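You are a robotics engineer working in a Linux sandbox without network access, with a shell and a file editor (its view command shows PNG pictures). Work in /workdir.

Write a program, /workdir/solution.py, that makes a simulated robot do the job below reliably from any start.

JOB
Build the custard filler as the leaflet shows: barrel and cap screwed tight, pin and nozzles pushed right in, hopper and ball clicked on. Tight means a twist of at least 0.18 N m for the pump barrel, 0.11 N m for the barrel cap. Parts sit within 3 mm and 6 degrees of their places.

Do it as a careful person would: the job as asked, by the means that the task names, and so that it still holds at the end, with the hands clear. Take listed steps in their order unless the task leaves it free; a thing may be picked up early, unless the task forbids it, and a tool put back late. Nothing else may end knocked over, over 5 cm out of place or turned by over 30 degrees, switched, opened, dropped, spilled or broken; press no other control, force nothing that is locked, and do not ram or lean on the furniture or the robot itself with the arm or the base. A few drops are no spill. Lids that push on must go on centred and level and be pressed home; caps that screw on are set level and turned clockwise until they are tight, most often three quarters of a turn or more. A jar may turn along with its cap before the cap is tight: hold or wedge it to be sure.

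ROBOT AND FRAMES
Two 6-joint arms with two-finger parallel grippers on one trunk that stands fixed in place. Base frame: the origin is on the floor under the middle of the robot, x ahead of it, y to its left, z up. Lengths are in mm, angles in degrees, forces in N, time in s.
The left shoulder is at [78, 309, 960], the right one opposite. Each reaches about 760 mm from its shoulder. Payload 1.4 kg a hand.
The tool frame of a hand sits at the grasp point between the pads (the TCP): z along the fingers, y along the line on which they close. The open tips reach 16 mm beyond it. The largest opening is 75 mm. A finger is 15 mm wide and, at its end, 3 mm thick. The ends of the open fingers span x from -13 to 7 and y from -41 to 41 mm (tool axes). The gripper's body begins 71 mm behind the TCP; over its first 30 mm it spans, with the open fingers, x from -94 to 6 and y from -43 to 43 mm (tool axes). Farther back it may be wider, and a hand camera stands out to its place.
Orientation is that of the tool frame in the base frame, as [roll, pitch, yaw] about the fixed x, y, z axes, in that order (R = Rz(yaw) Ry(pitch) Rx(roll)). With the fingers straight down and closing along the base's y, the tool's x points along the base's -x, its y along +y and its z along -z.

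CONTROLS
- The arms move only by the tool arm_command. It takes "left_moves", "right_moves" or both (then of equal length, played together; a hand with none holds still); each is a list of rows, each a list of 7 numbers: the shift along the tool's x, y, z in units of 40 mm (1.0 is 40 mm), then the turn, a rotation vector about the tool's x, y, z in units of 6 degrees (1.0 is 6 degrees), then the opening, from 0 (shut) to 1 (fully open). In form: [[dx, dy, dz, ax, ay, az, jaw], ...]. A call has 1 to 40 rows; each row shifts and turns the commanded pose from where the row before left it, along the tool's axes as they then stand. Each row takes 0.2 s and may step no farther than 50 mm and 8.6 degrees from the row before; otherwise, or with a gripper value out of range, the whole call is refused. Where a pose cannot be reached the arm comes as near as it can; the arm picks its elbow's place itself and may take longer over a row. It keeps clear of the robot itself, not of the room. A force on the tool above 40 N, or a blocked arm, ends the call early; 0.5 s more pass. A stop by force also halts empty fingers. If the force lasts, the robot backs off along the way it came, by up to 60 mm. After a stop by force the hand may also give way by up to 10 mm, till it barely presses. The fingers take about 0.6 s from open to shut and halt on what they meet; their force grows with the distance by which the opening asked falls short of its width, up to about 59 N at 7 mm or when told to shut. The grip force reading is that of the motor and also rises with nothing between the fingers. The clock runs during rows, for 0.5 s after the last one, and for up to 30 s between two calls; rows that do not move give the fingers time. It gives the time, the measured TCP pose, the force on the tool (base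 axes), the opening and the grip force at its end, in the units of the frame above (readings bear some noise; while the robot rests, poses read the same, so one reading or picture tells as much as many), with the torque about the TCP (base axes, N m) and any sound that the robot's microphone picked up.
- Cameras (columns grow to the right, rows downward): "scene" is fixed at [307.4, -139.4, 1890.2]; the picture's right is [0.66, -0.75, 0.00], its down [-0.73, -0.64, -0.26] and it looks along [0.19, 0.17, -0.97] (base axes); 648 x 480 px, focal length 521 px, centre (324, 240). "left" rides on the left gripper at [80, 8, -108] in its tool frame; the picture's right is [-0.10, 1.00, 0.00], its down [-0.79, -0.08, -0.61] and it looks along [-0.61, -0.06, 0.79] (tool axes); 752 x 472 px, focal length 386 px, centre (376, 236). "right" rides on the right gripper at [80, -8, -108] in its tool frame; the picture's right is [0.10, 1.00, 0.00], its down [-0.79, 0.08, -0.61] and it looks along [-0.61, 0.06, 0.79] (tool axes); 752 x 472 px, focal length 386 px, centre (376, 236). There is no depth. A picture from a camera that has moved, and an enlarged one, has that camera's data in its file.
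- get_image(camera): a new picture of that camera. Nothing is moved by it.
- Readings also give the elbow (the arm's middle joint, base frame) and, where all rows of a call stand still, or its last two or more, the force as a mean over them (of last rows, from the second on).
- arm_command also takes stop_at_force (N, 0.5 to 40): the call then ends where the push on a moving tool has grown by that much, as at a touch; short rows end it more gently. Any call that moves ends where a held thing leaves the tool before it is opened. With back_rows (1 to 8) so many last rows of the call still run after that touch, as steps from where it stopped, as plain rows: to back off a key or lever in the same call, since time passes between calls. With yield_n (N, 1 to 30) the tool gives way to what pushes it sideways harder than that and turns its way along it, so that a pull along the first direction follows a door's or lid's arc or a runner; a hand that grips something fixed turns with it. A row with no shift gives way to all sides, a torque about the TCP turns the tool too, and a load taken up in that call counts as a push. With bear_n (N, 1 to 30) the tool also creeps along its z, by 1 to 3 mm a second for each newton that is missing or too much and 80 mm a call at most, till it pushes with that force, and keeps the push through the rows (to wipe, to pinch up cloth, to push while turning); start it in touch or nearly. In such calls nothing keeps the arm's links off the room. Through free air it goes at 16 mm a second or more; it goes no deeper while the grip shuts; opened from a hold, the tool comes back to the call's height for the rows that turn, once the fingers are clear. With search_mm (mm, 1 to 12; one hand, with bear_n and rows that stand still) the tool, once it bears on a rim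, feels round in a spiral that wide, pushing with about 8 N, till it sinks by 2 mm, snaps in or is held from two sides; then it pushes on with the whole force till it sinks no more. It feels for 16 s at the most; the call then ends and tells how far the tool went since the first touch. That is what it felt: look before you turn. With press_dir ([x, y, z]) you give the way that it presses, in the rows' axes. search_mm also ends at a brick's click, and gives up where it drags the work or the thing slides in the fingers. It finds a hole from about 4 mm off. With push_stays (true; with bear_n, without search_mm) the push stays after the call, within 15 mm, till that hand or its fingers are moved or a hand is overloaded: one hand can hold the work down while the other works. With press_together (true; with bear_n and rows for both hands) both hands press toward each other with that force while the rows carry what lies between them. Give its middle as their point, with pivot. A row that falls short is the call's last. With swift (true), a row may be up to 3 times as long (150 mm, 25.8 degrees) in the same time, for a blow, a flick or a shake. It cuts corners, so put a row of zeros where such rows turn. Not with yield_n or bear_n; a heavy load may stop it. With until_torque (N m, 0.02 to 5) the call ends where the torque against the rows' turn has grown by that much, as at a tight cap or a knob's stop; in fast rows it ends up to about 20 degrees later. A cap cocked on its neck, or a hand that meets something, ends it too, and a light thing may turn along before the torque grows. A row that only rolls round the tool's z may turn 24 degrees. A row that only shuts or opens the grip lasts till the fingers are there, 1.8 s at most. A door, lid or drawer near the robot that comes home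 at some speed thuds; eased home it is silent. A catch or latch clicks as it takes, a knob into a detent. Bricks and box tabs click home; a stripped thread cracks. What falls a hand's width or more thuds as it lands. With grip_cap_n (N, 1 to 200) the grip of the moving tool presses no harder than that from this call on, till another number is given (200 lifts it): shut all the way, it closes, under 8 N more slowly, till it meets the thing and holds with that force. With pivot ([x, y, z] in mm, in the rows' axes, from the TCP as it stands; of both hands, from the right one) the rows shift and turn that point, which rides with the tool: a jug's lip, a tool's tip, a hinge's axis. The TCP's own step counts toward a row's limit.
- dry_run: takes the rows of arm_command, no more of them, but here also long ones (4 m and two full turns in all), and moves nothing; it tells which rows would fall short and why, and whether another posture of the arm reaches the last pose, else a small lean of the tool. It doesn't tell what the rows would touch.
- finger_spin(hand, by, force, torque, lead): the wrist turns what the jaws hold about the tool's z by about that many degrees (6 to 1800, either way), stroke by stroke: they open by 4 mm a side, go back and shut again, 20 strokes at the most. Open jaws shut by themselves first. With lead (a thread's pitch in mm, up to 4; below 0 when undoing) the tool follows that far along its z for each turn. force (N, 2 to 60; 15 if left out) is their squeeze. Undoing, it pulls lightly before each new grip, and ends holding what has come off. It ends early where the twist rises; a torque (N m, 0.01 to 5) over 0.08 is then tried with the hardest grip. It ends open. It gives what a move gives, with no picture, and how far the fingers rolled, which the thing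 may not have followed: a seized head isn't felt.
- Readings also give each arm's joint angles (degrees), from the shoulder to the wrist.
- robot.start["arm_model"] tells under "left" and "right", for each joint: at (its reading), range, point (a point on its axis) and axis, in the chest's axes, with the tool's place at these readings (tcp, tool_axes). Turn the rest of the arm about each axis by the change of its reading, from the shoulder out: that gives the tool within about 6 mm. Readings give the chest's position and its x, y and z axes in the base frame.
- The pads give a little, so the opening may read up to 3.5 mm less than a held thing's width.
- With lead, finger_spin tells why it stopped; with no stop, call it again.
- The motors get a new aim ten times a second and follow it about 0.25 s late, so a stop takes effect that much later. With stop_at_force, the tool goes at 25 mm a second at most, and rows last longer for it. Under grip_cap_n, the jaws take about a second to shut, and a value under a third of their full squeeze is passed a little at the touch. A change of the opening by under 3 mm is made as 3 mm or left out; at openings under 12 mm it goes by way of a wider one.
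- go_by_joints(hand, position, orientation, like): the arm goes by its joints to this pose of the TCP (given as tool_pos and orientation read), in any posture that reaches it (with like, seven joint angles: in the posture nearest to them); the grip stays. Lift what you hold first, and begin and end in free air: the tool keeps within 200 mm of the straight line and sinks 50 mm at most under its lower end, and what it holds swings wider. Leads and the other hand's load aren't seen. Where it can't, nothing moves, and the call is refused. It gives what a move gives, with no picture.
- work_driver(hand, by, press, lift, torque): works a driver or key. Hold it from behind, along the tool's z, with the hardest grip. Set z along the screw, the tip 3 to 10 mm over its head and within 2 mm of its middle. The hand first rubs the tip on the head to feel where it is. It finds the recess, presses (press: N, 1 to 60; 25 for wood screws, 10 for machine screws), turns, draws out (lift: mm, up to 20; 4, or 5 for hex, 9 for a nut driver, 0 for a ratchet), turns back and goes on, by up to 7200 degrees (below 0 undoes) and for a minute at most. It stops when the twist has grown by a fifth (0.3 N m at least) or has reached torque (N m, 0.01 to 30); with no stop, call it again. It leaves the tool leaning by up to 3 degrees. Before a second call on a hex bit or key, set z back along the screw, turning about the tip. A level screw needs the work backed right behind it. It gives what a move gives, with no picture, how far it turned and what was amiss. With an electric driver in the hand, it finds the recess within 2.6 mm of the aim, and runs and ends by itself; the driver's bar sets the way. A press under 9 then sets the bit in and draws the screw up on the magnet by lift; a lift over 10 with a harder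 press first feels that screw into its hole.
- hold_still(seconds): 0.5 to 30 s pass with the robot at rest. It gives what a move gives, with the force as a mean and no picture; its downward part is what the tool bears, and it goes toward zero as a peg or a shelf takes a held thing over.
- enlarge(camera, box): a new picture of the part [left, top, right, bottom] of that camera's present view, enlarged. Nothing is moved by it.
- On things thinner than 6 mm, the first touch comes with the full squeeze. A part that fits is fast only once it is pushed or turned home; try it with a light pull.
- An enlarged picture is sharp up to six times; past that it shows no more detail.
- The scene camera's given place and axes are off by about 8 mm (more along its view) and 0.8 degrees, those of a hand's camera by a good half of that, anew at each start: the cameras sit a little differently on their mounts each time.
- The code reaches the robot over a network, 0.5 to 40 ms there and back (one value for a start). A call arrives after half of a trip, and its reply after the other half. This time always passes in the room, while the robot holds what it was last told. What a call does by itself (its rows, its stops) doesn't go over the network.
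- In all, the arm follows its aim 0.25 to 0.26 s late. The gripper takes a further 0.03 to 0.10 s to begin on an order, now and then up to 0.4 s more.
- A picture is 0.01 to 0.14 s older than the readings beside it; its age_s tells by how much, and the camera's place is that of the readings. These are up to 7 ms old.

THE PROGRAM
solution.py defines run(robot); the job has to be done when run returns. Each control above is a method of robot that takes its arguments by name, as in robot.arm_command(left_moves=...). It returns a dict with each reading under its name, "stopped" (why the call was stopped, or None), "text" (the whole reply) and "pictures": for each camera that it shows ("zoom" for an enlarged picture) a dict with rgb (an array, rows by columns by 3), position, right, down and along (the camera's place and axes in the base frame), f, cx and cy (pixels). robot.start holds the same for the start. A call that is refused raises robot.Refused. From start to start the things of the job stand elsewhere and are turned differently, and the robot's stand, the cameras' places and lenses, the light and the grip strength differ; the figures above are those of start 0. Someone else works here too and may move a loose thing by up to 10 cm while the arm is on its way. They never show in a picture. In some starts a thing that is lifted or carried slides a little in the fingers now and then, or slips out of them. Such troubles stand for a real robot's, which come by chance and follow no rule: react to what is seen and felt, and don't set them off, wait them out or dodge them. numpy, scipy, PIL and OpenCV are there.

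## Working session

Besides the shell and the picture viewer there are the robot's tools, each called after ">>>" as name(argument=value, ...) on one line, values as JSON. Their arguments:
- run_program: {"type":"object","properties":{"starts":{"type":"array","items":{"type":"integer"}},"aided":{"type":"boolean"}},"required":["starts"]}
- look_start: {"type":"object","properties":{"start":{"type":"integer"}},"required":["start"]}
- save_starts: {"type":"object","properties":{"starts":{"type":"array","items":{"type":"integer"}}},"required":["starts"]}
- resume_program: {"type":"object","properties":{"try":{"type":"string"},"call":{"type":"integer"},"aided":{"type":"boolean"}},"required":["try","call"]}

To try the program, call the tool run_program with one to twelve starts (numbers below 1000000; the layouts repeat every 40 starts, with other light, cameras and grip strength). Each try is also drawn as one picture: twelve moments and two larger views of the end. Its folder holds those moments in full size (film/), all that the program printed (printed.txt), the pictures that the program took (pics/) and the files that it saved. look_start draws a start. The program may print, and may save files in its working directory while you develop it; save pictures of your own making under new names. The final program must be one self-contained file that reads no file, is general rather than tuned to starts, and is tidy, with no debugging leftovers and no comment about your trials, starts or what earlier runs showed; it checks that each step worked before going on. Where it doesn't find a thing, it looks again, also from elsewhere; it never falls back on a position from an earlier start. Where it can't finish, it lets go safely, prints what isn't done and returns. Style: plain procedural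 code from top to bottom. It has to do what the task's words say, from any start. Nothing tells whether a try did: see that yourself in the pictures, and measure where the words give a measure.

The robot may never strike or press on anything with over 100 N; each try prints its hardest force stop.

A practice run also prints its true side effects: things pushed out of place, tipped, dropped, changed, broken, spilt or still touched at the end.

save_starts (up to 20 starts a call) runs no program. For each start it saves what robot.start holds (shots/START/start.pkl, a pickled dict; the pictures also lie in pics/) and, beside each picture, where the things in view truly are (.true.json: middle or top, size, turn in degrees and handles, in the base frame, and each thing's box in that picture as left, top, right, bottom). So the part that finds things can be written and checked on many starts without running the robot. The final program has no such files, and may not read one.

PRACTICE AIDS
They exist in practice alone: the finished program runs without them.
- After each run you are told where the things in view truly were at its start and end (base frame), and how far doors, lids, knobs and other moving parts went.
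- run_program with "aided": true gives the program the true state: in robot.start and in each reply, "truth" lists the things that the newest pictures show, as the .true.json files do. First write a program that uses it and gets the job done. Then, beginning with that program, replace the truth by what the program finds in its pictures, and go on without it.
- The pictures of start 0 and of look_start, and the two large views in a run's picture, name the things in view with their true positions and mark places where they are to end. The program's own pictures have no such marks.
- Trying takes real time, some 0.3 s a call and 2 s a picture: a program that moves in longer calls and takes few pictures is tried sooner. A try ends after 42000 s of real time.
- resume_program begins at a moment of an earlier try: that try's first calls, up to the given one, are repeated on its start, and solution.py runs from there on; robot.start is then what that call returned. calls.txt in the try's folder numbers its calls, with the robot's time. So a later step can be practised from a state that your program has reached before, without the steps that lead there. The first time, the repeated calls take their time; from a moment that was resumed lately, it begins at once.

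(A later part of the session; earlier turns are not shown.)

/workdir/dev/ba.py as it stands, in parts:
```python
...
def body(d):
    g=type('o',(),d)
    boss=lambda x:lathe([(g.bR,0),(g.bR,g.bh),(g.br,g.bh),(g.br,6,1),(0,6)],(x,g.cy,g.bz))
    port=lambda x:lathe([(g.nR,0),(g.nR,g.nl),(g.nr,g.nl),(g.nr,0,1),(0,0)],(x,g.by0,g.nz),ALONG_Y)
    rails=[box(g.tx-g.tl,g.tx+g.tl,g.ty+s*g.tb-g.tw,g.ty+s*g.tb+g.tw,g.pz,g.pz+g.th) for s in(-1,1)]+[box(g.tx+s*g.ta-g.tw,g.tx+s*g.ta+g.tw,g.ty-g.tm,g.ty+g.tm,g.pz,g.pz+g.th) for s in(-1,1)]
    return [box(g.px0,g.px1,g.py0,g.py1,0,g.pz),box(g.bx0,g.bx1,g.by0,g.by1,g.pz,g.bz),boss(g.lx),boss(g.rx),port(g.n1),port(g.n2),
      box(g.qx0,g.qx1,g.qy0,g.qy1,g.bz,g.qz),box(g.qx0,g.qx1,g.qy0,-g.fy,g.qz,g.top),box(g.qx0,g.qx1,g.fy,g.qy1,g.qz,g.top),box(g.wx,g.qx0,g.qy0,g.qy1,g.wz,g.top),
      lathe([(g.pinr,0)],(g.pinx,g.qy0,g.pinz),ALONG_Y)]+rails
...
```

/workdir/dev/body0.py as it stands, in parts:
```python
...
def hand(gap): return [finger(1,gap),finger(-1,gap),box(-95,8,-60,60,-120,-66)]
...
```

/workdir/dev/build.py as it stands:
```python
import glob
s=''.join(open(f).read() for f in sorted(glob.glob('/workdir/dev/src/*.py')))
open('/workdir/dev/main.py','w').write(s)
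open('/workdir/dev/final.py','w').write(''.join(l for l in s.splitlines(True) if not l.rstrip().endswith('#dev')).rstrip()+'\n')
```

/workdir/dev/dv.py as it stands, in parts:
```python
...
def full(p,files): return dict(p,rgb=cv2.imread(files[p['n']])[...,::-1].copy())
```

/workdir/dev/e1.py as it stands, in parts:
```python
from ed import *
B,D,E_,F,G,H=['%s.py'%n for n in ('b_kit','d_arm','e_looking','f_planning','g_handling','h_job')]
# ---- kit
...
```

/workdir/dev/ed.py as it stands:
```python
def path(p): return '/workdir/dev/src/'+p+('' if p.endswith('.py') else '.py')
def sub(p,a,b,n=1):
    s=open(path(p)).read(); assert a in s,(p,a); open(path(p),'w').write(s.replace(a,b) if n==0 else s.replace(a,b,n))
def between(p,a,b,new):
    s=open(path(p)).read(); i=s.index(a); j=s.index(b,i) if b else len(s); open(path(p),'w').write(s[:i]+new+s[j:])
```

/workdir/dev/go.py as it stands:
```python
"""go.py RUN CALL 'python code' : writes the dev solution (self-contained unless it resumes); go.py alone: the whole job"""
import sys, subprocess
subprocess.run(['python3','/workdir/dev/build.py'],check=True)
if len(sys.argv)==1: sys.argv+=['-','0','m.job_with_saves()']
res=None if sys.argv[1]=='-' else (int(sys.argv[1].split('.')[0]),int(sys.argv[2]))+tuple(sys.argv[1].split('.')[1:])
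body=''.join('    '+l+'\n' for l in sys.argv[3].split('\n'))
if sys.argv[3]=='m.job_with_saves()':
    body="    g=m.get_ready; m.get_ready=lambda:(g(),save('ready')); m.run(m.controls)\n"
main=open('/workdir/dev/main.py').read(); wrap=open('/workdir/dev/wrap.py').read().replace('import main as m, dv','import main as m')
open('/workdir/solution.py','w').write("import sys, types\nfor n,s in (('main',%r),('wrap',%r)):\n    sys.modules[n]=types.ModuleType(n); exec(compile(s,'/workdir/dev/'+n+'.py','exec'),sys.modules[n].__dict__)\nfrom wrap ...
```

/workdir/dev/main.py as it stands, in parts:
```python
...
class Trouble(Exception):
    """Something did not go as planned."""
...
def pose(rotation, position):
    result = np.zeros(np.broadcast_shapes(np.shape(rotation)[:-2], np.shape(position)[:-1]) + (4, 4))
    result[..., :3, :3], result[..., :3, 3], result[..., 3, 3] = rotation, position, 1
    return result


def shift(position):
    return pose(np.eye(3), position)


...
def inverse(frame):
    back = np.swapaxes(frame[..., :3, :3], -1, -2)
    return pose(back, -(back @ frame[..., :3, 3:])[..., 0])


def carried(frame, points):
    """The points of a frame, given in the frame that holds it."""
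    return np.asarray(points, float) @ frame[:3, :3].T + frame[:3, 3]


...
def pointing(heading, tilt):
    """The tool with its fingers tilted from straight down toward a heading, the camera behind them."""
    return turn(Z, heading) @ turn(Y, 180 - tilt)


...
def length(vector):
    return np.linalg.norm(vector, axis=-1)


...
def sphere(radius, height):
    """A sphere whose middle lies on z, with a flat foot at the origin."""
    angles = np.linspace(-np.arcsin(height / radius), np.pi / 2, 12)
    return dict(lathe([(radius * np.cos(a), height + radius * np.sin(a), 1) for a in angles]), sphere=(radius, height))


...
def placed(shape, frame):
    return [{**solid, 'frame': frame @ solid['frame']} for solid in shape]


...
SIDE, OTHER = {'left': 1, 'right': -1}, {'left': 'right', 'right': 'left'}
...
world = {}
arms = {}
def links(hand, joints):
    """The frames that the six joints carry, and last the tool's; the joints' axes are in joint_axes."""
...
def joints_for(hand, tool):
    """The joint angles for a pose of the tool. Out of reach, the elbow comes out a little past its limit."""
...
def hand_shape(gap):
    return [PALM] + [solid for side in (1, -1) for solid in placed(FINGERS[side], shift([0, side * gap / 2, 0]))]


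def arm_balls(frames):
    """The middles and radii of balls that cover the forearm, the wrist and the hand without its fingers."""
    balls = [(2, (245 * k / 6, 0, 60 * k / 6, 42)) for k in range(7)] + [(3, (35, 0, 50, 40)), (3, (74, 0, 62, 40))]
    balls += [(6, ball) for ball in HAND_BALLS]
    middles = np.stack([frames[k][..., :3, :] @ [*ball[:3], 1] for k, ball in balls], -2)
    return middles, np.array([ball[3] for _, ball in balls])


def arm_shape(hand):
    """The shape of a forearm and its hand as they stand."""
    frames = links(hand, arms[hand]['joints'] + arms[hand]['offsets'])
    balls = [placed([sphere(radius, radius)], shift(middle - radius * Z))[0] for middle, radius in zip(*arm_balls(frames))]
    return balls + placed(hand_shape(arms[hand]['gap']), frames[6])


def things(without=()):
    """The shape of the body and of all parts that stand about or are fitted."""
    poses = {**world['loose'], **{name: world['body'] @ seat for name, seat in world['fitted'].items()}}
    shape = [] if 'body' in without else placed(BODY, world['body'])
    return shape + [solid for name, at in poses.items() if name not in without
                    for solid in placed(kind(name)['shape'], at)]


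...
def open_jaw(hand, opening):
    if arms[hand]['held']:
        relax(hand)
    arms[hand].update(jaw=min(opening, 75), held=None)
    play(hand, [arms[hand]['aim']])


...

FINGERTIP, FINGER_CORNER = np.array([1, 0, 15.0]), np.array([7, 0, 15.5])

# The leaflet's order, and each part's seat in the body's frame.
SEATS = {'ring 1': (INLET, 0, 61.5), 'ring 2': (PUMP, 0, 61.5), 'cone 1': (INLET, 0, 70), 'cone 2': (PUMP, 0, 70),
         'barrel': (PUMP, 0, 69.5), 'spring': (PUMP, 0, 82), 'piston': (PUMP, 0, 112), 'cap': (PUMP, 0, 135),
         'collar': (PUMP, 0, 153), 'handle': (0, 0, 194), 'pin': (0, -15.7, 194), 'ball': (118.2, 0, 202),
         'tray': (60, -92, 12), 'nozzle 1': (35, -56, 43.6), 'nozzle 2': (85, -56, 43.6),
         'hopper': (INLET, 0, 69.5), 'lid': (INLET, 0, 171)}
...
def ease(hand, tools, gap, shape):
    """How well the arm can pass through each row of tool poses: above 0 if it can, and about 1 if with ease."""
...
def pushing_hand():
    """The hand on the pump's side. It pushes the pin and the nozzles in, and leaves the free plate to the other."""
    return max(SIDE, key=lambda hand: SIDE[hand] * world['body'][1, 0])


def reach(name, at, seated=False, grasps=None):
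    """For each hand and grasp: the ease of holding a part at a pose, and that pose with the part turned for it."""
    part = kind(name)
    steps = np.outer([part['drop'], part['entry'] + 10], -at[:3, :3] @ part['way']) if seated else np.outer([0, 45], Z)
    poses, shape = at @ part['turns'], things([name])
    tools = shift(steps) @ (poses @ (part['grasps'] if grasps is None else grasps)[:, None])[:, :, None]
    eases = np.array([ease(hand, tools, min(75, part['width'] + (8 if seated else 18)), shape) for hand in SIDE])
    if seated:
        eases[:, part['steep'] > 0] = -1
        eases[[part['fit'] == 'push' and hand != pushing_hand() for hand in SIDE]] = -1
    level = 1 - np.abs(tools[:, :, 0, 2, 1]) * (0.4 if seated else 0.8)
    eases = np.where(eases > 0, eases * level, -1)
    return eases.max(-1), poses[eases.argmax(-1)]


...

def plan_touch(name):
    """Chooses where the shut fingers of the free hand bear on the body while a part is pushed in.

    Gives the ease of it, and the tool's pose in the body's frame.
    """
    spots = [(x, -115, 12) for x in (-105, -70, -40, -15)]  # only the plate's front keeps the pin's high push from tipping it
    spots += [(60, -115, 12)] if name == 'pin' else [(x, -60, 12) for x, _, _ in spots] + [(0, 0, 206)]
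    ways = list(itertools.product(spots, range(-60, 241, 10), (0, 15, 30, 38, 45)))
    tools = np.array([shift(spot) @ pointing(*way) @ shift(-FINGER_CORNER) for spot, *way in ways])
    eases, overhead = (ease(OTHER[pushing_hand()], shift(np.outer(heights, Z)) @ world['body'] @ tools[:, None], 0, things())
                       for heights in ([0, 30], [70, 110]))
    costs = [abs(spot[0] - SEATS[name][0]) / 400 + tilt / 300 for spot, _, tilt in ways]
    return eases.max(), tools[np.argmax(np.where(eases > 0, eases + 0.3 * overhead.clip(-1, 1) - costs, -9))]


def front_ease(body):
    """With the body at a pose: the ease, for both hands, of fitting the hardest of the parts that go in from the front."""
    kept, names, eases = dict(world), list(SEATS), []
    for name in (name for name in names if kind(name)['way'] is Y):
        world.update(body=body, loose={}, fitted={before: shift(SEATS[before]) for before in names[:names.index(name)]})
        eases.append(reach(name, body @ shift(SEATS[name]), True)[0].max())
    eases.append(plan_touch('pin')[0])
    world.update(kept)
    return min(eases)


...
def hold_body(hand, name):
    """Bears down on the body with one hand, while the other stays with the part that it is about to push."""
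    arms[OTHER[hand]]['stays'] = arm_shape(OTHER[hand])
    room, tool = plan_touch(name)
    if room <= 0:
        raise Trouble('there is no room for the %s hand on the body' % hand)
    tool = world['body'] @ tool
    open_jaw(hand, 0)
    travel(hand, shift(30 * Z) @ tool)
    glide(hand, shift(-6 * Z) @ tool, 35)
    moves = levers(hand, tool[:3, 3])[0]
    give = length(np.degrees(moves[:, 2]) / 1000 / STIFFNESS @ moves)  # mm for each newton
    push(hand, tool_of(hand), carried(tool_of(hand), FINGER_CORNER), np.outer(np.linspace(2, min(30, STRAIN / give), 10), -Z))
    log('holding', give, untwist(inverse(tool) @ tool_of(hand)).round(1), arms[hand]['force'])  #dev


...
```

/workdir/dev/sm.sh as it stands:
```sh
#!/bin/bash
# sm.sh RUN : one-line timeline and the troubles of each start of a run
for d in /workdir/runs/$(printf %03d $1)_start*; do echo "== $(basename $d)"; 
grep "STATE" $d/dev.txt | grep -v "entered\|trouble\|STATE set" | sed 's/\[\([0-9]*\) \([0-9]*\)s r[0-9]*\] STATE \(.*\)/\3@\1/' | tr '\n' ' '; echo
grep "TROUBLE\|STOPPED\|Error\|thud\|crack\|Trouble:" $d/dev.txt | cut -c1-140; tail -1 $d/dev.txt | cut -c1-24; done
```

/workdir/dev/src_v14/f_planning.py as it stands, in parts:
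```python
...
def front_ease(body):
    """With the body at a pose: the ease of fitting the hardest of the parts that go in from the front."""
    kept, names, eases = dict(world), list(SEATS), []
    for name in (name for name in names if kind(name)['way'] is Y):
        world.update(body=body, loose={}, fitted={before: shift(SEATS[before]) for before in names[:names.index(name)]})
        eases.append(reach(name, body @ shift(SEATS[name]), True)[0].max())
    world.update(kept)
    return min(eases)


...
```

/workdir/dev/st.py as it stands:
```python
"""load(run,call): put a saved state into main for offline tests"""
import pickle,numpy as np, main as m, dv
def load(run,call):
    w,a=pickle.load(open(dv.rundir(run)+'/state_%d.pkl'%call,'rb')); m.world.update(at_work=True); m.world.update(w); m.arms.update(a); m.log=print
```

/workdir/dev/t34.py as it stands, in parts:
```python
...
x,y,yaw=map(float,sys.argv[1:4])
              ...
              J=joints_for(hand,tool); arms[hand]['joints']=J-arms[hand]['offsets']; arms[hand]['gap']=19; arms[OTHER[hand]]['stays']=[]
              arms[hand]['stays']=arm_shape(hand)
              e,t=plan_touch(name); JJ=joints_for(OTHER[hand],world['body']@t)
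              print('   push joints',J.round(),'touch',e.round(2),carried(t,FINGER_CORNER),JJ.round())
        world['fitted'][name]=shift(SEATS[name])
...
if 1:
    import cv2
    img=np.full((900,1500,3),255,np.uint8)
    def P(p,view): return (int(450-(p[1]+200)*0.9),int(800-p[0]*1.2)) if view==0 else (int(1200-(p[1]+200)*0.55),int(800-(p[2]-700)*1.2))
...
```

```bash
cd /workdir/dev; cat > e.py <<'EOF'
from ed import *
between('f_planning','def plan_touch(name):','def front_ease(body):','')
sub('f_planning',"    eases.append(plan_touch('pin')[0])\n","")
sub('f_planning',"the ease, for both hands, of fitting","the ease of fitting")
sub('f_planning','''def reach(name, at, seated=False, grasps=None):''','''def plan_touch(spots, x):
    """Chooses where the shut fingers of the free hand bear on the body: on one of some spots, if it can be near x.

    Gives the ease of it, and the tool's pose.
    """
    ways = list(itertools.product(spots, range(-60, 241, 10), (0, 15, 30, 38, 45)))
    tools = np.array([shift(spot) @ pointing(*way) @ shift(-FINGER_CORNER) for spot, *way in ways])
    eases, overhead = (ease(OTHER[pushing_hand()], shift(np.outer(heights, Z)) @ world['body'] @ tools[:, None], 0, things())
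                       for heights in ([0, 30], [70, 110]))
    worths = eases + 0.3 * overhead.clip(-1, 1) + 0.1 * tools[:, 0, 2] - [abs(spot[0] - x) / 400 + tilt / 300 for spot, _, tilt in ways]
    return eases.max(), world['body'] @ tools[np.argmax(np.where(eases > 0, worths, -9))]


def reach(name, at, seated=False, grasps=None):''')
between('f_planning',"    eases = np.array([ease(hand, tools, min(75, part['width']","    level = 1 -",'''    most = np.full(2, np.inf)
    if seated and part['fit'] == 'push':  # one hand pushes, and leaves the other room to hold the plate's corner
        helper, (room, touch) = OTHER[pushing_hand()], plan_touch(PLATE_SPOTS[:1], 0)
        shape = shape + arm_shape(helper, joints_for(helper, touch), 0, 20)
        most = np.array([-1 if hand == helper else 1.5 * room for hand in SIDE])
    eases = np.array([ease(hand, tools, min(75, part['width'] + (8 if seated else 18)), shape) for hand in SIDE])
    eases = np.minimum(eases, most[:, None, None])
    eases[:, seated * part['steep'] > 0] = -1
''')
sub('f_planning','''FINGERTIP, FINGER_CORNER = np.array([1, 0, 15.0]), np.array([7, 0, 15.5])
''','''FINGERTIP, FINGER_CORNER = np.array([1, 0, 15.0]), np.array([7, 0, 15.5])
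PLATE_SPOTS = [(x, y, 12) for y in (-115, -60) for x in (-105, -70, -40, -15)]
''')
between('d_arm','def arm_shape(hand):','def things(','''def arm_shape(hand, joints, gap, margin=0):
    """The shape of a forearm and its hand."""
    frames = links(hand, joints)
    balls = [placed([sphere(radius + margin, 0)], shift(middle))[0] for middle, radius in zip(*arm_balls(frames))]
    return balls + placed(hand_shape(gap), frames[6])


''')
between('g_handling',"    arms[OTHER[hand]]['stays'] = arm_shape(OTHER[hand])","    open_jaw(hand, 0)",'''    other = arms[OTHER[hand]]
    other['stays'] = arm_shape(OTHER[hand], other['joints'] + other['offsets'], other['gap'])
    # Only a hold on the plate's front keeps the pin's high push from tipping the body.
    room, tool = plan_touch(PLATE_SPOTS[:4] + [(60, -115, 12)] if name == 'pin' else PLATE_SPOTS + [(0, 0, 206)], SEATS[name][0])
    if room <= 0:
        raise Trouble('there is no room for the %s hand on the body' % hand)
''')
sub('d_arm',"placed([sphere(radius + margin, 0)], shift(middle))[0] for middle, radius in zip(*arm_balls(frames))]",
 "placed([sphere(radius + margin, radius + margin)], shift(middle - (radius + margin) * Z))[0]\n             for middle, radius in zip(*arm_balls(frames))]")
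EOF
python3 e.py; python3 build.py
python3 - <<'EOF'
s=open('t34.py').read()
s=s[:s.index('if 1:\n    import cv2')]
s=s.replace("arm_shape(hand)","arm_shape(hand,J,19)").replace("e,t=plan_touch(name); JJ=joints_for(OTHER[hand],world['body']@t)","e,t=plan_touch(PLATE_SPOTS[:4] + [(60, -115, 12)] if name == 'pin' else PLATE_SPOTS + [(0, 0, 206)], SEATS[name][0]); JJ=joints_for(OTHER[hand],t); t=inverse(world['body'])@t")
s=s.replace("print('   push joints',J.round(),","print('   push joints',J.round(),(inverse(world['body'])@tool)[:3,2],")
open('t34.py','w').write(s)
EOF
time python3 t34.py 410 -362 -136; python3 t34.py 425 -361 -136;  python3 t34.py 404 -377 -136; python3 t34.py 504 -58 -90;  python3 t34.py 574 83 -90
```

```text
front -1.0 right
[[-1.    0.36 -1.   -1.    0.22]
 [ 0.28  0.75  0.12 -1.   -1.  ]
 [ 0.77  0.75  0.13 -1.   -1.  ]
 [ 0.77  0.24 -1.   -1.   -1.  ]] 19.62686014175415
barrel right tilt 54 
   strokes right 12
cap right tilt 34 
   strokes right 19
pin right tilt 29 
   push joints [  4.  10.  98.  63. 110.  64.] [ 0.    0.37 -0.93] touch 0.86 [-105. -115.   12.] [49. 65. 59. 11. 81. -9.]
nozzle 1 right tilt 20 [ 152. -556.  762.]
nozzle 1 right tilt 46 
   push joints [ 20.   6. 156.  -9. 133.  80.] [-0.24  0.72 -0.65] touch 0.89 [-105. -115.   12.] [50. 64. 61. 10. 89. -1.]
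nozzle 2 right tilt 50 [ 237. -529.  762.]
nozzle 2 right tilt 43 
   push joints [ 16.  -2. 157.   4. 129.  75.] [-0.13  0.67 -0.73] touch 0.97 [ -70. -115.   12.] [54. 63. 64.  8. 91.  1.]
front -1.0 right
[[-1.    0.31  0.39  0.06  0.22]
 [-1.    0.67  0.9   0.36  0.26]
 [ 0.61  0.94  0.91  0.31  0.35]
 [ 0.79  0.72  0.4   0.07 -1.  ]] 20.94232439994812
barrel right tilt 54 
   strokes right 19
cap right tilt 38 
   strokes right 19
pin right tilt 33 
   push joints [  1.  13.  94.  60. 108.  53.] [ 0.    0.37 -0.93] touch 0.73 [-105. -115.   12.] [50. 68. 54. 13. 87. -3.]
nozzle 1 right tilt 20 [ 167. -555.  762.]
nozzle 1 right tilt 46 
   push joints [ 13.   9. 150.  -9. 128.  61.] [-0.12  0.72 -0.68] touch 0.68 [-105. -115.   12.] [ 48.  69.  52.  16.  79. -11.]
nozzle 2 right tilt 50 [ 297. -429.  762.]
nozzle 2 right tilt 42 
   push joints [  5.  -0. 159. -11. 120.  53.] [-0.13  0.67 -0.73] touch 0.76 [ -70. -115.   12.] [54. 67. 55. 13. 90. -0.]
front -1.0 right
[[-1.   -1.   -1.   -1.    0.11]
 [-1.    0.45 -1.   -1.    0.21]
 [ 0.63  0.45 -1.   -1.   -1.  ]
 [ 0.73 -1.   -1.   -1.   -1.  ]] 19.811532020568848
barrel right tilt 54 
   strokes right 9
cap right tilt 34 
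   strokes right 19
pin right tilt 28 
   push joints [  4.   7. 102.  60. 114.  63.] [ 0.    0.44 -0.9 ] touch 0.63 [-105. -115.   12.] [ 49.  69.  50.  18.  74. -17.]
nozzle 1 right tilt 10 [ 146. -571.  762.]
nozzle 1 right tilt 46 
   push joints [ 18.   6. 154.  -4. 133.  77.] [-0.18  0.72 -0.67] touch 0.76 [-105. -115.   12.] [50. 67. 55. 13. 82. -8.]
nozzle 2 right tilt 40 [ 231. -544.  762.]
nozzle 2 right tilt 46 
   push joints [ 17.   4. 152.  13. 135.  75.] [ 0.    0.72 -0.69] touch 0.79 [-105. -115.   12.] [52. 67. 56. 12. 90. -0.]
front -1.0 right
[[ 0.69 -1.    0.83  0.93  0.8 ]
 [ 0.69 -1.    0.84  0.93  0.8 ]
 [ 0.68 -1.   -1.   -1.   -1.  ]
 [-1.   -1.    0.84  0.92  0.92]] 30.77730917930603
barrel left tilt 22 [384. 162. 752.]
barrel right tilt 38 
   strokes right 13
cap left tilt 22 [424. 162. 752.]
cap right tilt 38 
   strokes right 13
pin right tilt 34 
   push joints [ 30.  22.  86.  40. 102.  19.] [ 0.    0.56 -0.83] touch 1.11 [-105. -115.   12.] [ 33.  33. 121. -12.  63. -30.]
nozzle 1 right tilt 46 
   push joints [ 20.  24. 137. -30.  85.  23.] [-0.24  0.72 -0.65] touch 1.11 [ -70. -115.   12.] [ 37.  37. 115. -10.  66. -27.]
nozzle 2 right tilt 46 
   push joints [ 18.  21. 136. -24.  94.  11.] [-0.06  0.72 -0.69] touch 1.11 [ -40. -115.   12.] [ 40.  40. 108.  -9.  68. -24.]
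front -1.0 right
[[ 0.65  0.65  0.64  0.55 -1.  ]
 [ 0.63  0.58  0.55  0.48  0.44]
 [ 0.55  0.55 -1.   -1.   -1.  ]
 [ 0.55  0.55  0.5   0.48  0.43]] 24.297581672668457
barrel left tilt 54 
   strokes right 16
cap left tilt 46 
   strokes right 16
pin right tilt 34 
   push joints [35. 38. 72. 23. 98. 59.] [-0.48  0.56 -0.68] touch 1.1 [-105. -115.   12.] [  7.  46.  90.  28.  55. -64.]
nozzle 1 right tilt 46 
   push joints [ 43.  45.  95.  -2. 119.  56.] [-0.24  0.72 -0.65] touch 1.1 [ -70. -115.   12.] [  9.  44.  98.  18.  49. -59.]
nozzle 2 right tilt 46 
   push joints [ 42.  43.  94.  11. 125.  50.] [-0.06  0.72 -0.69] touch 1.1 [ -40. -115.   12.] [ 12.  52.  80.  42.  45. -82.]
real	0m36.078s
user	1m4.470s
sys	0m2.282s
```

```bash
cd /workdir/dev; cat > e.py <<'EOF'
from ed import *
between('f_planning','def plan_touch(spots, x):','def reach(name','''def touches(spots):
    """The tool's poses, in the body's frame, in which the free hand's shut fingers bear on some spots, and their eases."""
    tools = np.array([shift(spot) @ pointing(*way) @ shift(-FINGER_CORNER)
                      for spot, *way in itertools.product(spots, range(-60, 241, 10), (0, 15, 30, 38, 45))])
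    eases, overhead = (ease(OTHER[pushing_hand()], shift(np.outer(heights, Z)) @ world['body'] @ tools[:, None], 0, things())
                       for heights in ([0, 30], [70, 110]))
    return tools, np.where(eases > 0, eases * (0.8 + 0.2 * overhead.clip(-1, 1)), -9)


''')
between('f_planning',"        helper, (room, touch) =","    eases = np.array([ease(hand, tools, min(75",'''        helper, (holds, rooms) = OTHER[pushing_hand()], touches(PLATE_SPOTS[:1])
        aside = np.argmax(2 * rooms.clip(None, 0.7) + holds[:, 0, 2])
        shape = shape + arm_shape(helper, joints_for(helper, world['body'] @ holds[aside]), 0, 20)
        most = np.array([-1 if hand == helper else 1.5 * rooms[aside] for hand in SIDE])
''')
between('g_handling',"    room, tool = plan_touch(","    open_jaw(hand, 0)",'''    tools, eases = touches(PLATE_SPOTS[:4] + [(60, -115, 12)] if name == 'pin' else PLATE_SPOTS + [(0, 0, 206)])
    if eases.max() <= 0:
        raise Trouble('there is no room for the %s hand on the body' % hand)
    tool = world['body'] @ tools[np.argmax(eases - np.abs(tools[:, 0, 3] - SEATS[name][0]) / 400 - length(tools[:, :2, 2]) / 5)]
''')
EOF
python3 e.py; python3 build.py
python3 - <<'EOF'
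s=open('t34.py').read()
s=s.replace("e,t=plan_touch(PLATE_SPOTS[:4] + [(60, -115, 12)] if name == 'pin' else PLATE_SPOTS + [(0, 0, 206)], SEATS[name][0]);","tools,eases=touches(PLATE_SPOTS[:4] + [(60, -115, 12)] if name == 'pin' else PLATE_SPOTS + [(0, 0, 206)]); k=np.argmax(eases - np.abs(tools[:, 0, 3] - SEATS[name][0]) / 400 - length(tools[:, :2, 2]) / 5); e,t=eases[k],world['body']@tools[k];")
s=s.replace("carried(t,FINGER_CORNER),","carried(t,FINGER_CORNER),t[:3,2],")
open('t34.py','w').write(s)
EOF
(python3 t34.py 410 -362 -136; python3 t34.py 425 -361 -136;  python3 t34.py 404 -377 -136) > /tmp/a.txt & (python3 t34.py 504 -58 -90;  python3 t34.py 574 83 -90; python3 t34.py 574 -58 -90;  python3 t34.py 504 83 -90) > /tmp/b.txt; wait; cat /tmp/a.txt /tmp/b.txt | grep -v "strokes\|^barrel\|^cap"
```

```text
front -1.0 right
[[-1.    0.36 -1.   -1.    0.22]
 [ 0.17  0.75  0.12 -1.    0.08]
 [ 0.72  0.75  0.13 -1.   -1.  ]
 [ 0.94  0.37 -1.   -1.   -1.  ]] 72.52694010734558
pin right tilt 29 
   push joints [  4.  10.  98.  63. 110.  64.] [ 0.    0.37 -0.93] touch 0.52 [-105. -115.   12.] [ 0.    0.71 -0.71] [49. 65. 59. 11. 81. -9.]
nozzle 1 right tilt 20 [ 152. -556.  762.]
nozzle 1 right tilt 46 
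   push joints [ 21.  10. 146.   7. 134.  81.] [-0.12  0.72 -0.68] touch 0.68 [-105. -115.   12.] [ 0.12  0.7  -0.71] [ 47.  67.  55.  16.  73. -18.]
nozzle 2 right tilt 50 [ 237. -529.  762.]
nozzle 2 right tilt 43 
   push joints [ 16.  -2. 157.   4. 129.  75.] [-0.13  0.67 -0.73] touch 0.92 [ -70. -115.   12.] [-0.12  0.7  -0.71] [54. 63. 64.  8. 91.  1.]
front -1.0 right
[[-1.    0.18  0.39  0.06  0.22]
 [-1.    0.37  0.9   0.48  0.35]
 [ 0.32  0.93  0.91  0.57  0.35]
 [ 0.88  0.72  0.4   0.07 -1.  ]] 25.004252433776855
pin right tilt 33 
   push joints [  1.  13.  94.  60. 108.  53.] [ 0.    0.37 -0.93] touch 0.44 [-105. -115.   12.] [ 0.    0.71 -0.71] [50. 68. 54. 13. 87. -3.]
nozzle 1 right tilt 20 [ 167. -555.  762.]
nozzle 1 right tilt 46 
   push joints [ 13.   9. 150.  -9. 128.  61.] [-0.12  0.72 -0.68] touch 0.59 [-105. -115.   12.] [ 0.12  0.7  -0.71] [ 48.  69.  52.  16.  79. -11.]
nozzle 2 right tilt 50 [ 297. -429.  762.]
nozzle 2 right tilt 42 
   push joints [  5.  -0. 159. -11. 120.  53.] [-0.13  0.67 -0.73] touch 0.69 [ -70. -115.   12.] [ 0.    0.71 -0.71] [54. 67. 55. 13. 90. -0.]
front -1.0 right
[[-1.   -1.   -1.   -1.    0.11]
 [-1.    0.38 -1.   -1.    0.21]
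 [ 0.36  0.45 -1.   -1.   -1.  ]
 [ 0.92 -1.   -1.   -1.   -1.  ]] 18.541026830673218
pin right tilt 36 
   push joints [  6.   6. 104.  58. 118.  65.] [ 0.    0.5  -0.87] touch 0.38 [-105. -115.   12.] [ 0.12  0.7  -0.71] [ 49.  69.  50.  18.  74. -17.]
nozzle 1 right tilt 10 [ 146. -571.  762.]
nozzle 1 right tilt 46 
   push joints [ 18.   6. 154.  -4. 133.  77.] [-0.18  0.72 -0.67] touch 0.68 [-105. -115.   12.] [ 0.    0.71 -0.71] [50. 67. 55. 13. 82. -8.]
nozzle 2 right tilt 40 [ 231. -544.  762.]
nozzle 2 right tilt 46 
   push joints [ 18.   8. 147.  20. 136.  76.] [ 0.06  0.72 -0.69] touch 0.68 [-105. -115.   12.] [ 0.    0.71 -0.71] [50. 67. 55. 13. 82. -8.]
front 0.9297969105417807 right
pin right tilt 34 
   push joints [ 36.  23.  85.  44. 109.  31.] [ 0.    0.56 -0.83] touch 0.81 [-105. -115.   12.] [ 0.7   0.12 -0.71] [ 27.  31. 124.  -6.  56. -43.]
nozzle 1 right tilt 46 
   push joints [ 38.  23. 130. -13. 116.  29.] [ 0.    0.72 -0.69] touch 1.09 [-105.  -60.   12.] [ 0.61  0.11 -0.79] [ 26.  39. 104.  13.  60. -47.]
nozzle 2 right tilt 46 
   push joints [ 29.  18. 140. -22. 107.  24.] [-0.06  0.72 -0.69] touch 1.1 [ -40. -115.   12.] [ 0.66  0.24 -0.71] [ 38.  34. 120. -14.  68. -24.]
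front 0.6451083908983898 right
pin right tilt 34 
   push joints [35. 38. 71. 23. 86. 48.] [-0.48  0.56 -0.68] touch 1.05 [-105. -115.   12.] [-0.  0. -1.] [11. 50. 79. 51. 90. 41.]
nozzle 1 right tilt 46 
   push joints [ 46.  48.  84.  11. 121.  36.] [ 0.    0.72 -0.69] touch 1.1 [-105.  -60.   12.] [ 0.45  0.54 -0.71] [  8.  35. 117. -13.  68. -24.]
nozzle 2 right tilt 46 
   push joints [ 41.  40. 101.  -2. 115.  33.] [-0.06  0.72 -0.69] touch 1.09 [ -40. -115.   12.] [ 0.66  0.24 -0.71] [ 14.  35. 116.   0.  54. -47.]
front 0.7852780189014025 right
pin right tilt 34 
   push joints [ 30.  34.  69.  45. 102.  28.] [-0.07  0.56 -0.83] touch 0.87 [-105. -115.   12.] [ 0.7   0.12 -0.71] [ 23.  41. 105.   6.  54. -48.]
nozzle 1 right tilt 46 
   push joints [ 32.  32. 116.  -9. 112.  23.] [ 0.    0.72 -0.69] touch 1.09 [-105.  -60.   12.] [ 0.45  0.54 -0.71] [ 27.  42. 106. -12.  81.  -9.]
nozzle 2 right tilt 46 
   push joints [ 23.  28. 125. -17. 103.  20.] [-0.06  0.72 -0.69] touch 1.09 [ -40. -115.   12.] [ 0.66  0.24 -0.71] [ 32.  43. 103.  -4.  64. -29.]
front 0.678829607625876 right
pin right tilt 34 
   push joints [42. 28. 86. 22. 94. 50.] [-0.41  0.56 -0.72] touch 1.09 [-105. -115.   12.] [-0.  0. -1.] [ 13.  37. 103.  40.  90.  43.]
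nozzle 1 right tilt 46 
   push joints [ 53.  40.  99.   9. 125.  43.] [ 0.    0.72 -0.69] touch 1.07 [  0.  -0. 206.] [ 0.54  0.45 -0.71] [ 21.  20.  90.  29.  70. -22.]
nozzle 2 right tilt 46 
   push joints [ 47.  32. 116.  -5. 119.  39.] [-0.06  0.72 -0.69] touch 1.08 [ -0.  -0. 206.] [ 0.24  0.66 -0.71] [27. 18. 94. 23. 95.  5.]
```

```bash
cd /workdir/dev; python3 go.py; ls ../runs | tail -30 | tr '\n' ' '; df -h /workdir | tail -1
```

```text
060_start17 061_start12 061_start19 061_start4 061_start7 062_start0 062_start1 062_start2 062_start3 062_start4 062_start5 062_start6 062_start7 063_start11 063_start13 063_start8 063_start9 064_start11 064_start13 064_start8 064_start9 065_start14 065_start15 065_start16 065_start18 066_start44 066_start55 066_start57 066_start58 067_start4 /dev/vda        252G   10G   72G  13% /
```

>>> run_program(starts=[44,57,41,46], aided=true)

```text
start 44: the program ran to its end; ended at 1626 s after 1280 calls; force stops 1, the hardest at 50 N; side effects: none; picture: runs/068_start44/film.png
truly, at the start (base frame, mm): filler body middle [392.0, -331.0, 855.0], turned -137.0 degrees; valve cone middle [513.0, -99.0, 764.0], turned -137.0 degrees; seal ring middle [629.0, 11.0, 763.0], turned -137.0 degrees; valve cone middle [470.0, -141.0, 764.0], turned -137.0 degrees; seal ring middle [568.0, -48.0, 763.0], turned -137.0 degrees; return spring middle [287.0, -500.0, 767.0], turned -137.0 degrees; piston middle [553.0, -185.0, 788.0], turned -137.0 degrees; dose collar middle [236.0, -548.0, 759.0], turned -137.0 degrees; pump handle middle [214.0, -686.0, 776.0], turned -137.0 degrees; pivot pin middle [108.0, -536.0, 772.0], turned -137.0 degrees; drip catcher middle [324.0, -582.0, 761.0], turned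 -137.0 degrees; filling nozzle middle [211.0, -434.0, 772.0], turned -137.0 degrees; filling nozzle middle [160.0, -483.0, 772.0], turned -137.0 degrees; hopper top middle [644.0, -251.0, 767.0], turned -137.0 degrees; pump barrel middle [684.0, -61.0, 789.0], turned -137.0 degrees; barrel cap middle [619.0, -123.0, 761.0], turned -137.0 degrees
truly, at the end (base frame, mm): filler body middle [377.0, -331.0, 855.0], turned -121.0 degrees; seal ring middle [381.0, -412.0, 818.0], turned -100.0 degrees; valve cone middle [457.0, -283.0, 834.0], turned 167.0 degrees; seal ring middle [458.0, -283.0, 818.0], turned -176.0 degrees; return spring middle [379.0, -412.0, 849.0], turned -119.0 degrees; piston middle [380.0, -412.0, 900.0], turned -158.0 degrees; dose collar middle [380.0, -411.0, 912.0], turned -148.0 degrees; pump handle middle [386.0, -402.0, 953.0], turned -122.0 degrees; pivot pin middle [414.0, -350.0, 945.0], turned -126.0 degrees; drip catcher middle [325.0, -584.0, 761.0], turned -137.0 degrees; filling nozzle middle [212.0, -436.0, 772.0], turned -137.0 degrees; filling nozzle middle [162.0, -484.0, 772.0], turned -137.0 degrees; hopper top middle [645.0, -253.0, 767.0], turned -137.0 degrees; pump barrel middle [381.0, -412.0, 859.0], turned -113.0 degrees; barrel cap middle [381.0, -412.0, 896.0], turned -152.0 degrees; ball grip middle [183.0, -601.0, 767.0], turned -137.0 degrees
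Stopped: the pin is not to be found.
Not done: pin, ball, tray, nozzle 1, nozzle 2, hopper, lid.

start 57: the program ran to its end; ended at 1652 s after 1308 calls; force stops 0; side effects: none; picture: runs/068_start57/film.png
truly, at the start (base frame, mm): filler body middle [376.0, -328.0, 855.0], turned -135.0 degrees; valve cone middle [490.0, -92.0, 764.0], turned -135.0 degrees; seal ring middle [603.0, 21.0, 763.0], turned -135.0 degrees; valve cone middle [448.0, -135.0, 764.0], turned -135.0 degrees; seal ring middle [543.0, -39.0, 763.0], turned -135.0 degrees; return spring middle [275.0, -499.0, 767.0], turned -135.0 degrees; piston middle [532.0, -177.0, 788.0], turned -135.0 degrees; dose collar middle [226.0, -549.0, 759.0], turned -135.0 degrees; pump handle middle [208.0, -687.0, 776.0], turned -135.0 degrees; pivot pin middle [97.0, -541.0, 772.0], turned -135.0 degrees; drip catcher middle [315.0, -581.0, 761.0], turned -135.0 degrees; filling nozzle middle [197.0, -436.0, 772.0], turned -135.0 degrees; filling nozzle middle [148.0, -486.0, 772.0], turned -135.0 degrees; hopper top middle [625.0, -240.0, 767.0], turned -135.0 degrees; pump barrel middle [659.0, -49.0, 789.0], turned -135.0 degrees; barrel cap middle [596.0, -113.0, 761.0], turned -135.0 degrees
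truly, at the end (base frame, mm): filler body middle [372.0, -325.0, 855.0], turned -139.0 degrees; seal ring middle [352.0, -404.0, 818.0], turned -119.0 degrees; valve cone middle [463.0, -305.0, 834.0], turned 138.0 degrees; seal ring middle [464.0, -305.0, 818.0], turned -177.0 degrees; return spring middle [352.0, -402.0, 849.0], turned -140.0 degrees; piston middle [352.0, -403.0, 900.0], turned -180.0 degrees; dose collar middle [352.0, -403.0, 912.0], turned -138.0 degrees; pump handle middle [361.0, -396.0, 953.0], turned -138.0 degrees; pivot pin middle [402.0, -355.0, 945.0], turned -138.0 degrees; drip catcher middle [300.0, -328.0, 773.0], turned -138.0 degrees; filling nozzle middle [198.0, -436.0, 772.0], turned -135.0 degrees; filling nozzle middle [315.0, -311.0, 797.0], turned 42.0 degrees; hopper top middle [625.0, -241.0, 767.0], turned -135.0 degrees; pump barrel middle [351.0, -404.0, 859.0], turned -137.0 degrees; barrel cap middle [351.0, -404.0, 896.0], turned -142.0 degrees; ball grip middle [316.0, -436.0, 968.0], turned -66.0 degrees
Stopped: there is no room for the left hand on the body.
Not done: nozzle 1, nozzle 2, hopper, lid.

start 41: the program ran to its end; ended at 1619 s after 1308 calls; force stops 0; side effects: none; picture: runs/068_start41/film.png
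truly, at the start (base frame, mm): filler body middle [514.0, 32.0, 855.0], turned -91.0 degrees; valve cone middle [433.0, 281.0, 764.0], turned -91.0 degrees; seal ring middle [435.0, 441.0, 763.0], turned -91.0 degrees; valve cone middle [432.0, 221.0, 764.0], turned -91.0 degrees; seal ring middle [434.0, 356.0, 763.0], turned -91.0 degrees; return spring middle [561.0, -161.0, 767.0], turned -91.0 degrees; piston middle [522.0, 249.0, 788.0], turned -91.0 degrees; dose collar middle [560.0, -231.0, 759.0], turned -91.0 degrees; pump handle middle [643.0, -343.0, 776.0], turned -91.0 degrees; pivot pin middle [461.0, -315.0, 772.0], turned -91.0 degrees; drip catcher middle [645.0, -193.0, 761.0], turned -91.0 degrees; filling nozzle middle [461.0, -170.0, 772.0], turned -91.0 degrees; filling nozzle middle [460.0, -240.0, 772.0], turned -91.0 degrees; hopper top middle [632.0, 267.0, 767.0], turned -91.0 degrees; pump barrel middle [525.0, 429.0, 789.0], turned -91.0 degrees; barrel cap middle [524.0, 339.0, 761.0], turned -91.0 degrees
truly, at the end (base frame, mm): filler body middle [517.0, 32.0, 855.0], turned -91.0 degrees; valve cone middle [562.0, -36.0, 834.0], turned -35.0 degrees; seal ring middle [561.0, -36.0, 818.0], turned -157.0 degrees; return spring middle [562.0, -35.0, 849.0], turned -77.0 degrees; piston middle [561.0, -37.0, 900.0], turned -101.0 degrees; dose collar middle [561.0, -37.0, 912.0], turned -128.0 degrees; pump handle middle [562.0, -26.0, 953.0], turned -90.0 degrees; pivot pin middle [558.0, 33.0, 945.0], turned -90.0 degrees; drip catcher middle [471.0, -25.0, 773.0], turned -91.0 degrees; filling nozzle middle [487.0, -50.0, 796.0], turned -91.0 degrees; filling nozzle middle [487.0, 0.0, 796.0], turned -91.0 degrees; hopper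 top middle [563.0, 115.0, 938.0], turned -114.0 degrees; pump barrel middle [561.0, -36.0, 859.0], turned -113.0 degrees; barrel cap middle [561.0, -36.0, 896.0], turned -113.0 degrees; ball grip middle [562.0, -86.0, 968.0], turned -67.0 degrees; custard hopper middle [563.0, 114.0, 876.0], turned -119.0 degrees
The custard filler is built.

start 46: the program ran to its end; ended at 1766 s after 1478 calls; force stops 0; side effects: none; picture: runs/068_start46/film.png
truly, at the start (base frame, mm): filler body middle [493.0, 42.0, 855.0], turned -89.0 degrees; valve cone middle [405.0, 288.0, 764.0], turned -89.0 degrees; seal ring middle [403.0, 448.0, 763.0], turned -89.0 degrees; valve cone middle [406.0, 228.0, 764.0], turned -89.0 degrees; seal ring middle [404.0, 363.0, 763.0], turned -89.0 degrees; return spring middle [546.0, -150.0, 767.0], turned -89.0 degrees; piston middle [496.0, 260.0, 788.0], turned -89.0 degrees; dose collar middle [546.0, -220.0, 759.0], turned -89.0 degrees; pump handle middle [633.0, -329.0, 776.0], turned -89.0 degrees; pivot pin middle [450.0, -306.0, 772.0], turned -89.0 degrees; drip catcher middle [631.0, -179.0, 761.0], turned -89.0 degrees; filling nozzle middle [446.0, -161.0, 772.0], turned -89.0 degrees; filling nozzle middle [447.0, -231.0, 772.0], turned -89.0 degrees; hopper top middle [605.0, 281.0, 767.0], turned -89.0 degrees; pump barrel middle [494.0, 440.0, 789.0], turned -89.0 degrees; barrel cap middle [495.0, 350.0, 761.0], turned -89.0 degrees
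truly, at the end (base frame, mm): filler body middle [497.0, 42.0, 855.0], turned -89.0 degrees; valve cone middle [543.0, -24.0, 834.0], turned -144.0 degrees; seal ring middle [542.0, -26.0, 818.0], turned 179.0 degrees; return spring middle [542.0, -26.0, 849.0], turned -75.0 degrees; piston middle [543.0, -25.0, 900.0], turned -100.0 degrees; dose collar middle [543.0, -25.0, 912.0], turned -126.0 degrees; pump handle middle [543.0, -14.0, 953.0], turned -89.0 degrees; pivot pin middle [538.0, 45.0, 945.0], turned -89.0 degrees; drip catcher middle [452.0, -16.0, 773.0], turned -89.0 degrees; filling nozzle middle [469.0, -41.0, 796.0], turned -89.0 degrees; filling nozzle middle [468.0, 9.0, 796.0], turned -89.0 degrees; hopper top middle [541.0, 125.0, 938.0], turned -107.0 degrees; pump barrel middle [543.0, -25.0, 859.0], turned -117.0 degrees; barrel cap middle [543.0, -25.0, 896.0], turned -106.0 degrees; ball grip middle [544.0, -74.0, 968.0], turned -66.0 degrees; custard hopper middle [541.0, 125.0, 876.0], turned -122.0 degrees
The custard filler is built.
```

```bash
cd /workdir/dev; ./sm.sh 68; grep -h "room\|holding" ../runs/068_start44/dev.txt ../runs/068_start57/dev.txt | cut -c1-200
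```

```text
== 068_start41
ready@75 ring 1@120 ring 2@167 cone 1@207 cone 2@252 barrel@448 spring@486 piston@542 cap@751 collar@795 handle@847 pin@957 ball@1005 tray@1072 nozzle 1@1137 nozzle 2@1206 hopper@1251 lid@1304 
[715 905s r1104] STOPPED stopped in row 7 (right hand): the held thing left the tool; the commanded pose is now the measured one
[1307 1615s r2662]     g
== 068_start44
ready@82 ring 1@144 ring 2@219 cone 1@256 cone 2@295 barrel@559 spring@616 piston@654 cap@819 collar@862 handle@909 
[572 710s r815] STOPPED stopped in row 4 (right hand): the held thing left the tool; the commanded pose is now the measured one
[1041 1286s r1925] TROUBLE the pin has left the fingers 
[1141 1426s r2432] TROUBLE the pin has left the fingers 
[1150 1447s r2505] STOPPED stopped in row 12 (right hand): the held thing left the tool; the commanded pose is now the measured one
[1150 1447s r2505] TROUBLE the right arm stopped in row 12 (right hand): the held thing left the tool; the commanded pose is now the measure
[1270 1615s r2685] STOPPED stopped in row 24 (right hand): the force on the tool passed its limit at 50 N (the readings are from after the s
[1270 1615s r2685] TROUBLE the right arm stopped in row 24 (right hand): the force on the tool passed its limit at 50 N (the readings are fr
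[1273 1618s r2691] TROUBLE the pin is not to be found 
[1276 1620s r2693] TROUBLE the pin is not to be found 
[1279 1623s r2695]     g
== 068_start46
ready@75 ring 1@169 ring 2@231 cone 1@270 cone 2@308 barrel@496 spring@533 piston@583 cap@807 collar@858 handle@917 pin@1035 ball@1083 tray@1137 nozzle 1@1265 nozzle 2@1369 hopper@1417 lid@1474 
[110 168s r183] STOPPED stopped in row 7 (left hand): the held thing left the tool; the commanded pose is now the measured one
[113 168s r185] TROUBLE the ring 1 has left the fingers 
[1217 1438s r2267] TROUBLE the nozzle 1 does not sit right 
[1477 1761s r2978]     g
== 068_start57
ready@83 ring 1@163 ring 2@228 cone 1@266 cone 2@305 barrel@550 spring@587 piston@636 cap@817 collar@862 handle@912 pin@1026 ball@1093 tray@1181 
[1286 1628s r2439] TROUBLE there is no room for the left hand on the body 
[1289 1632s r2447] TROUBLE there is no room for the left hand on the body 
[1292 1635s r2455] TROUBLE there is no room for the left hand on the body 
[1295 1637s r2462] TROUBLE there is no room for the left hand on the body 
[1298 1640s r2470] TROUBLE there is no room for the left hand on the body 
[1301 1643s r2477] TROUBLE there is no room for the left hand on the body 
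[1307 1649s r2488]     g
[98 173s r206] room [43.1  7.8  5.5  1.2 -5.7  5.6] [57.  11.5  0.   0.   0.   5.4]
[103 177s r211] room [71.   7.5  6.6 -0.5  0.7  8. ]
[959 1160s r1442] holding 9.761768369298036 [ 5.1 -0.4  3.2 -0.1 -0.4  0.2] [ 0.  -0.3 16.4]
[1005 1232s r1673] holding 9.718244655805515 [ 5.4 -1.9  3.8  0.3 -0.2  0.4] [-0.3 -1.  16.3]
[1097 1361s r2167] holding 7.738725616716704 [ 6.   0.2  6.7 -0.7 -0.4  0.9] [ 1.4 -1.  21.3]
[99 184s r218] room [38.8 18.5  6.8  3.1 -5.3  7.9] [62.7 19.2  0.   0.   0.   3.5]
[104 188s r222] room [31.5  4.8  5.3 -0.  -0.9 11.3]
[950 1183s r1520] holding 9.197019651459087 [ 8.7 -2.9  4.5  0.5  0.9 -0.1] [-1.9  0.3 18.7]
[996 1258s r1780] holding 9.1466076998039 [11.2 -2.6  5.7  0.4  0.9 -0.4] [-0.6  0.2 19.6]
[1286 1628s r2439] TROUBLE there is no room for the left hand on the body 
[1289 1632s r2447] TROUBLE there is no room for the left hand on the body 
[1292 1635s r2455] TROUBLE there is no room for the left hand on the body 
[1295 1637s r2462] TROUBLE there is no room for the left hand on the body 
[1298 1640s r2470] TROUBLE there is no room for the left hand on the body 
[1301 1643s r2477] TROUBLE there is no room for the left hand on the body 
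```

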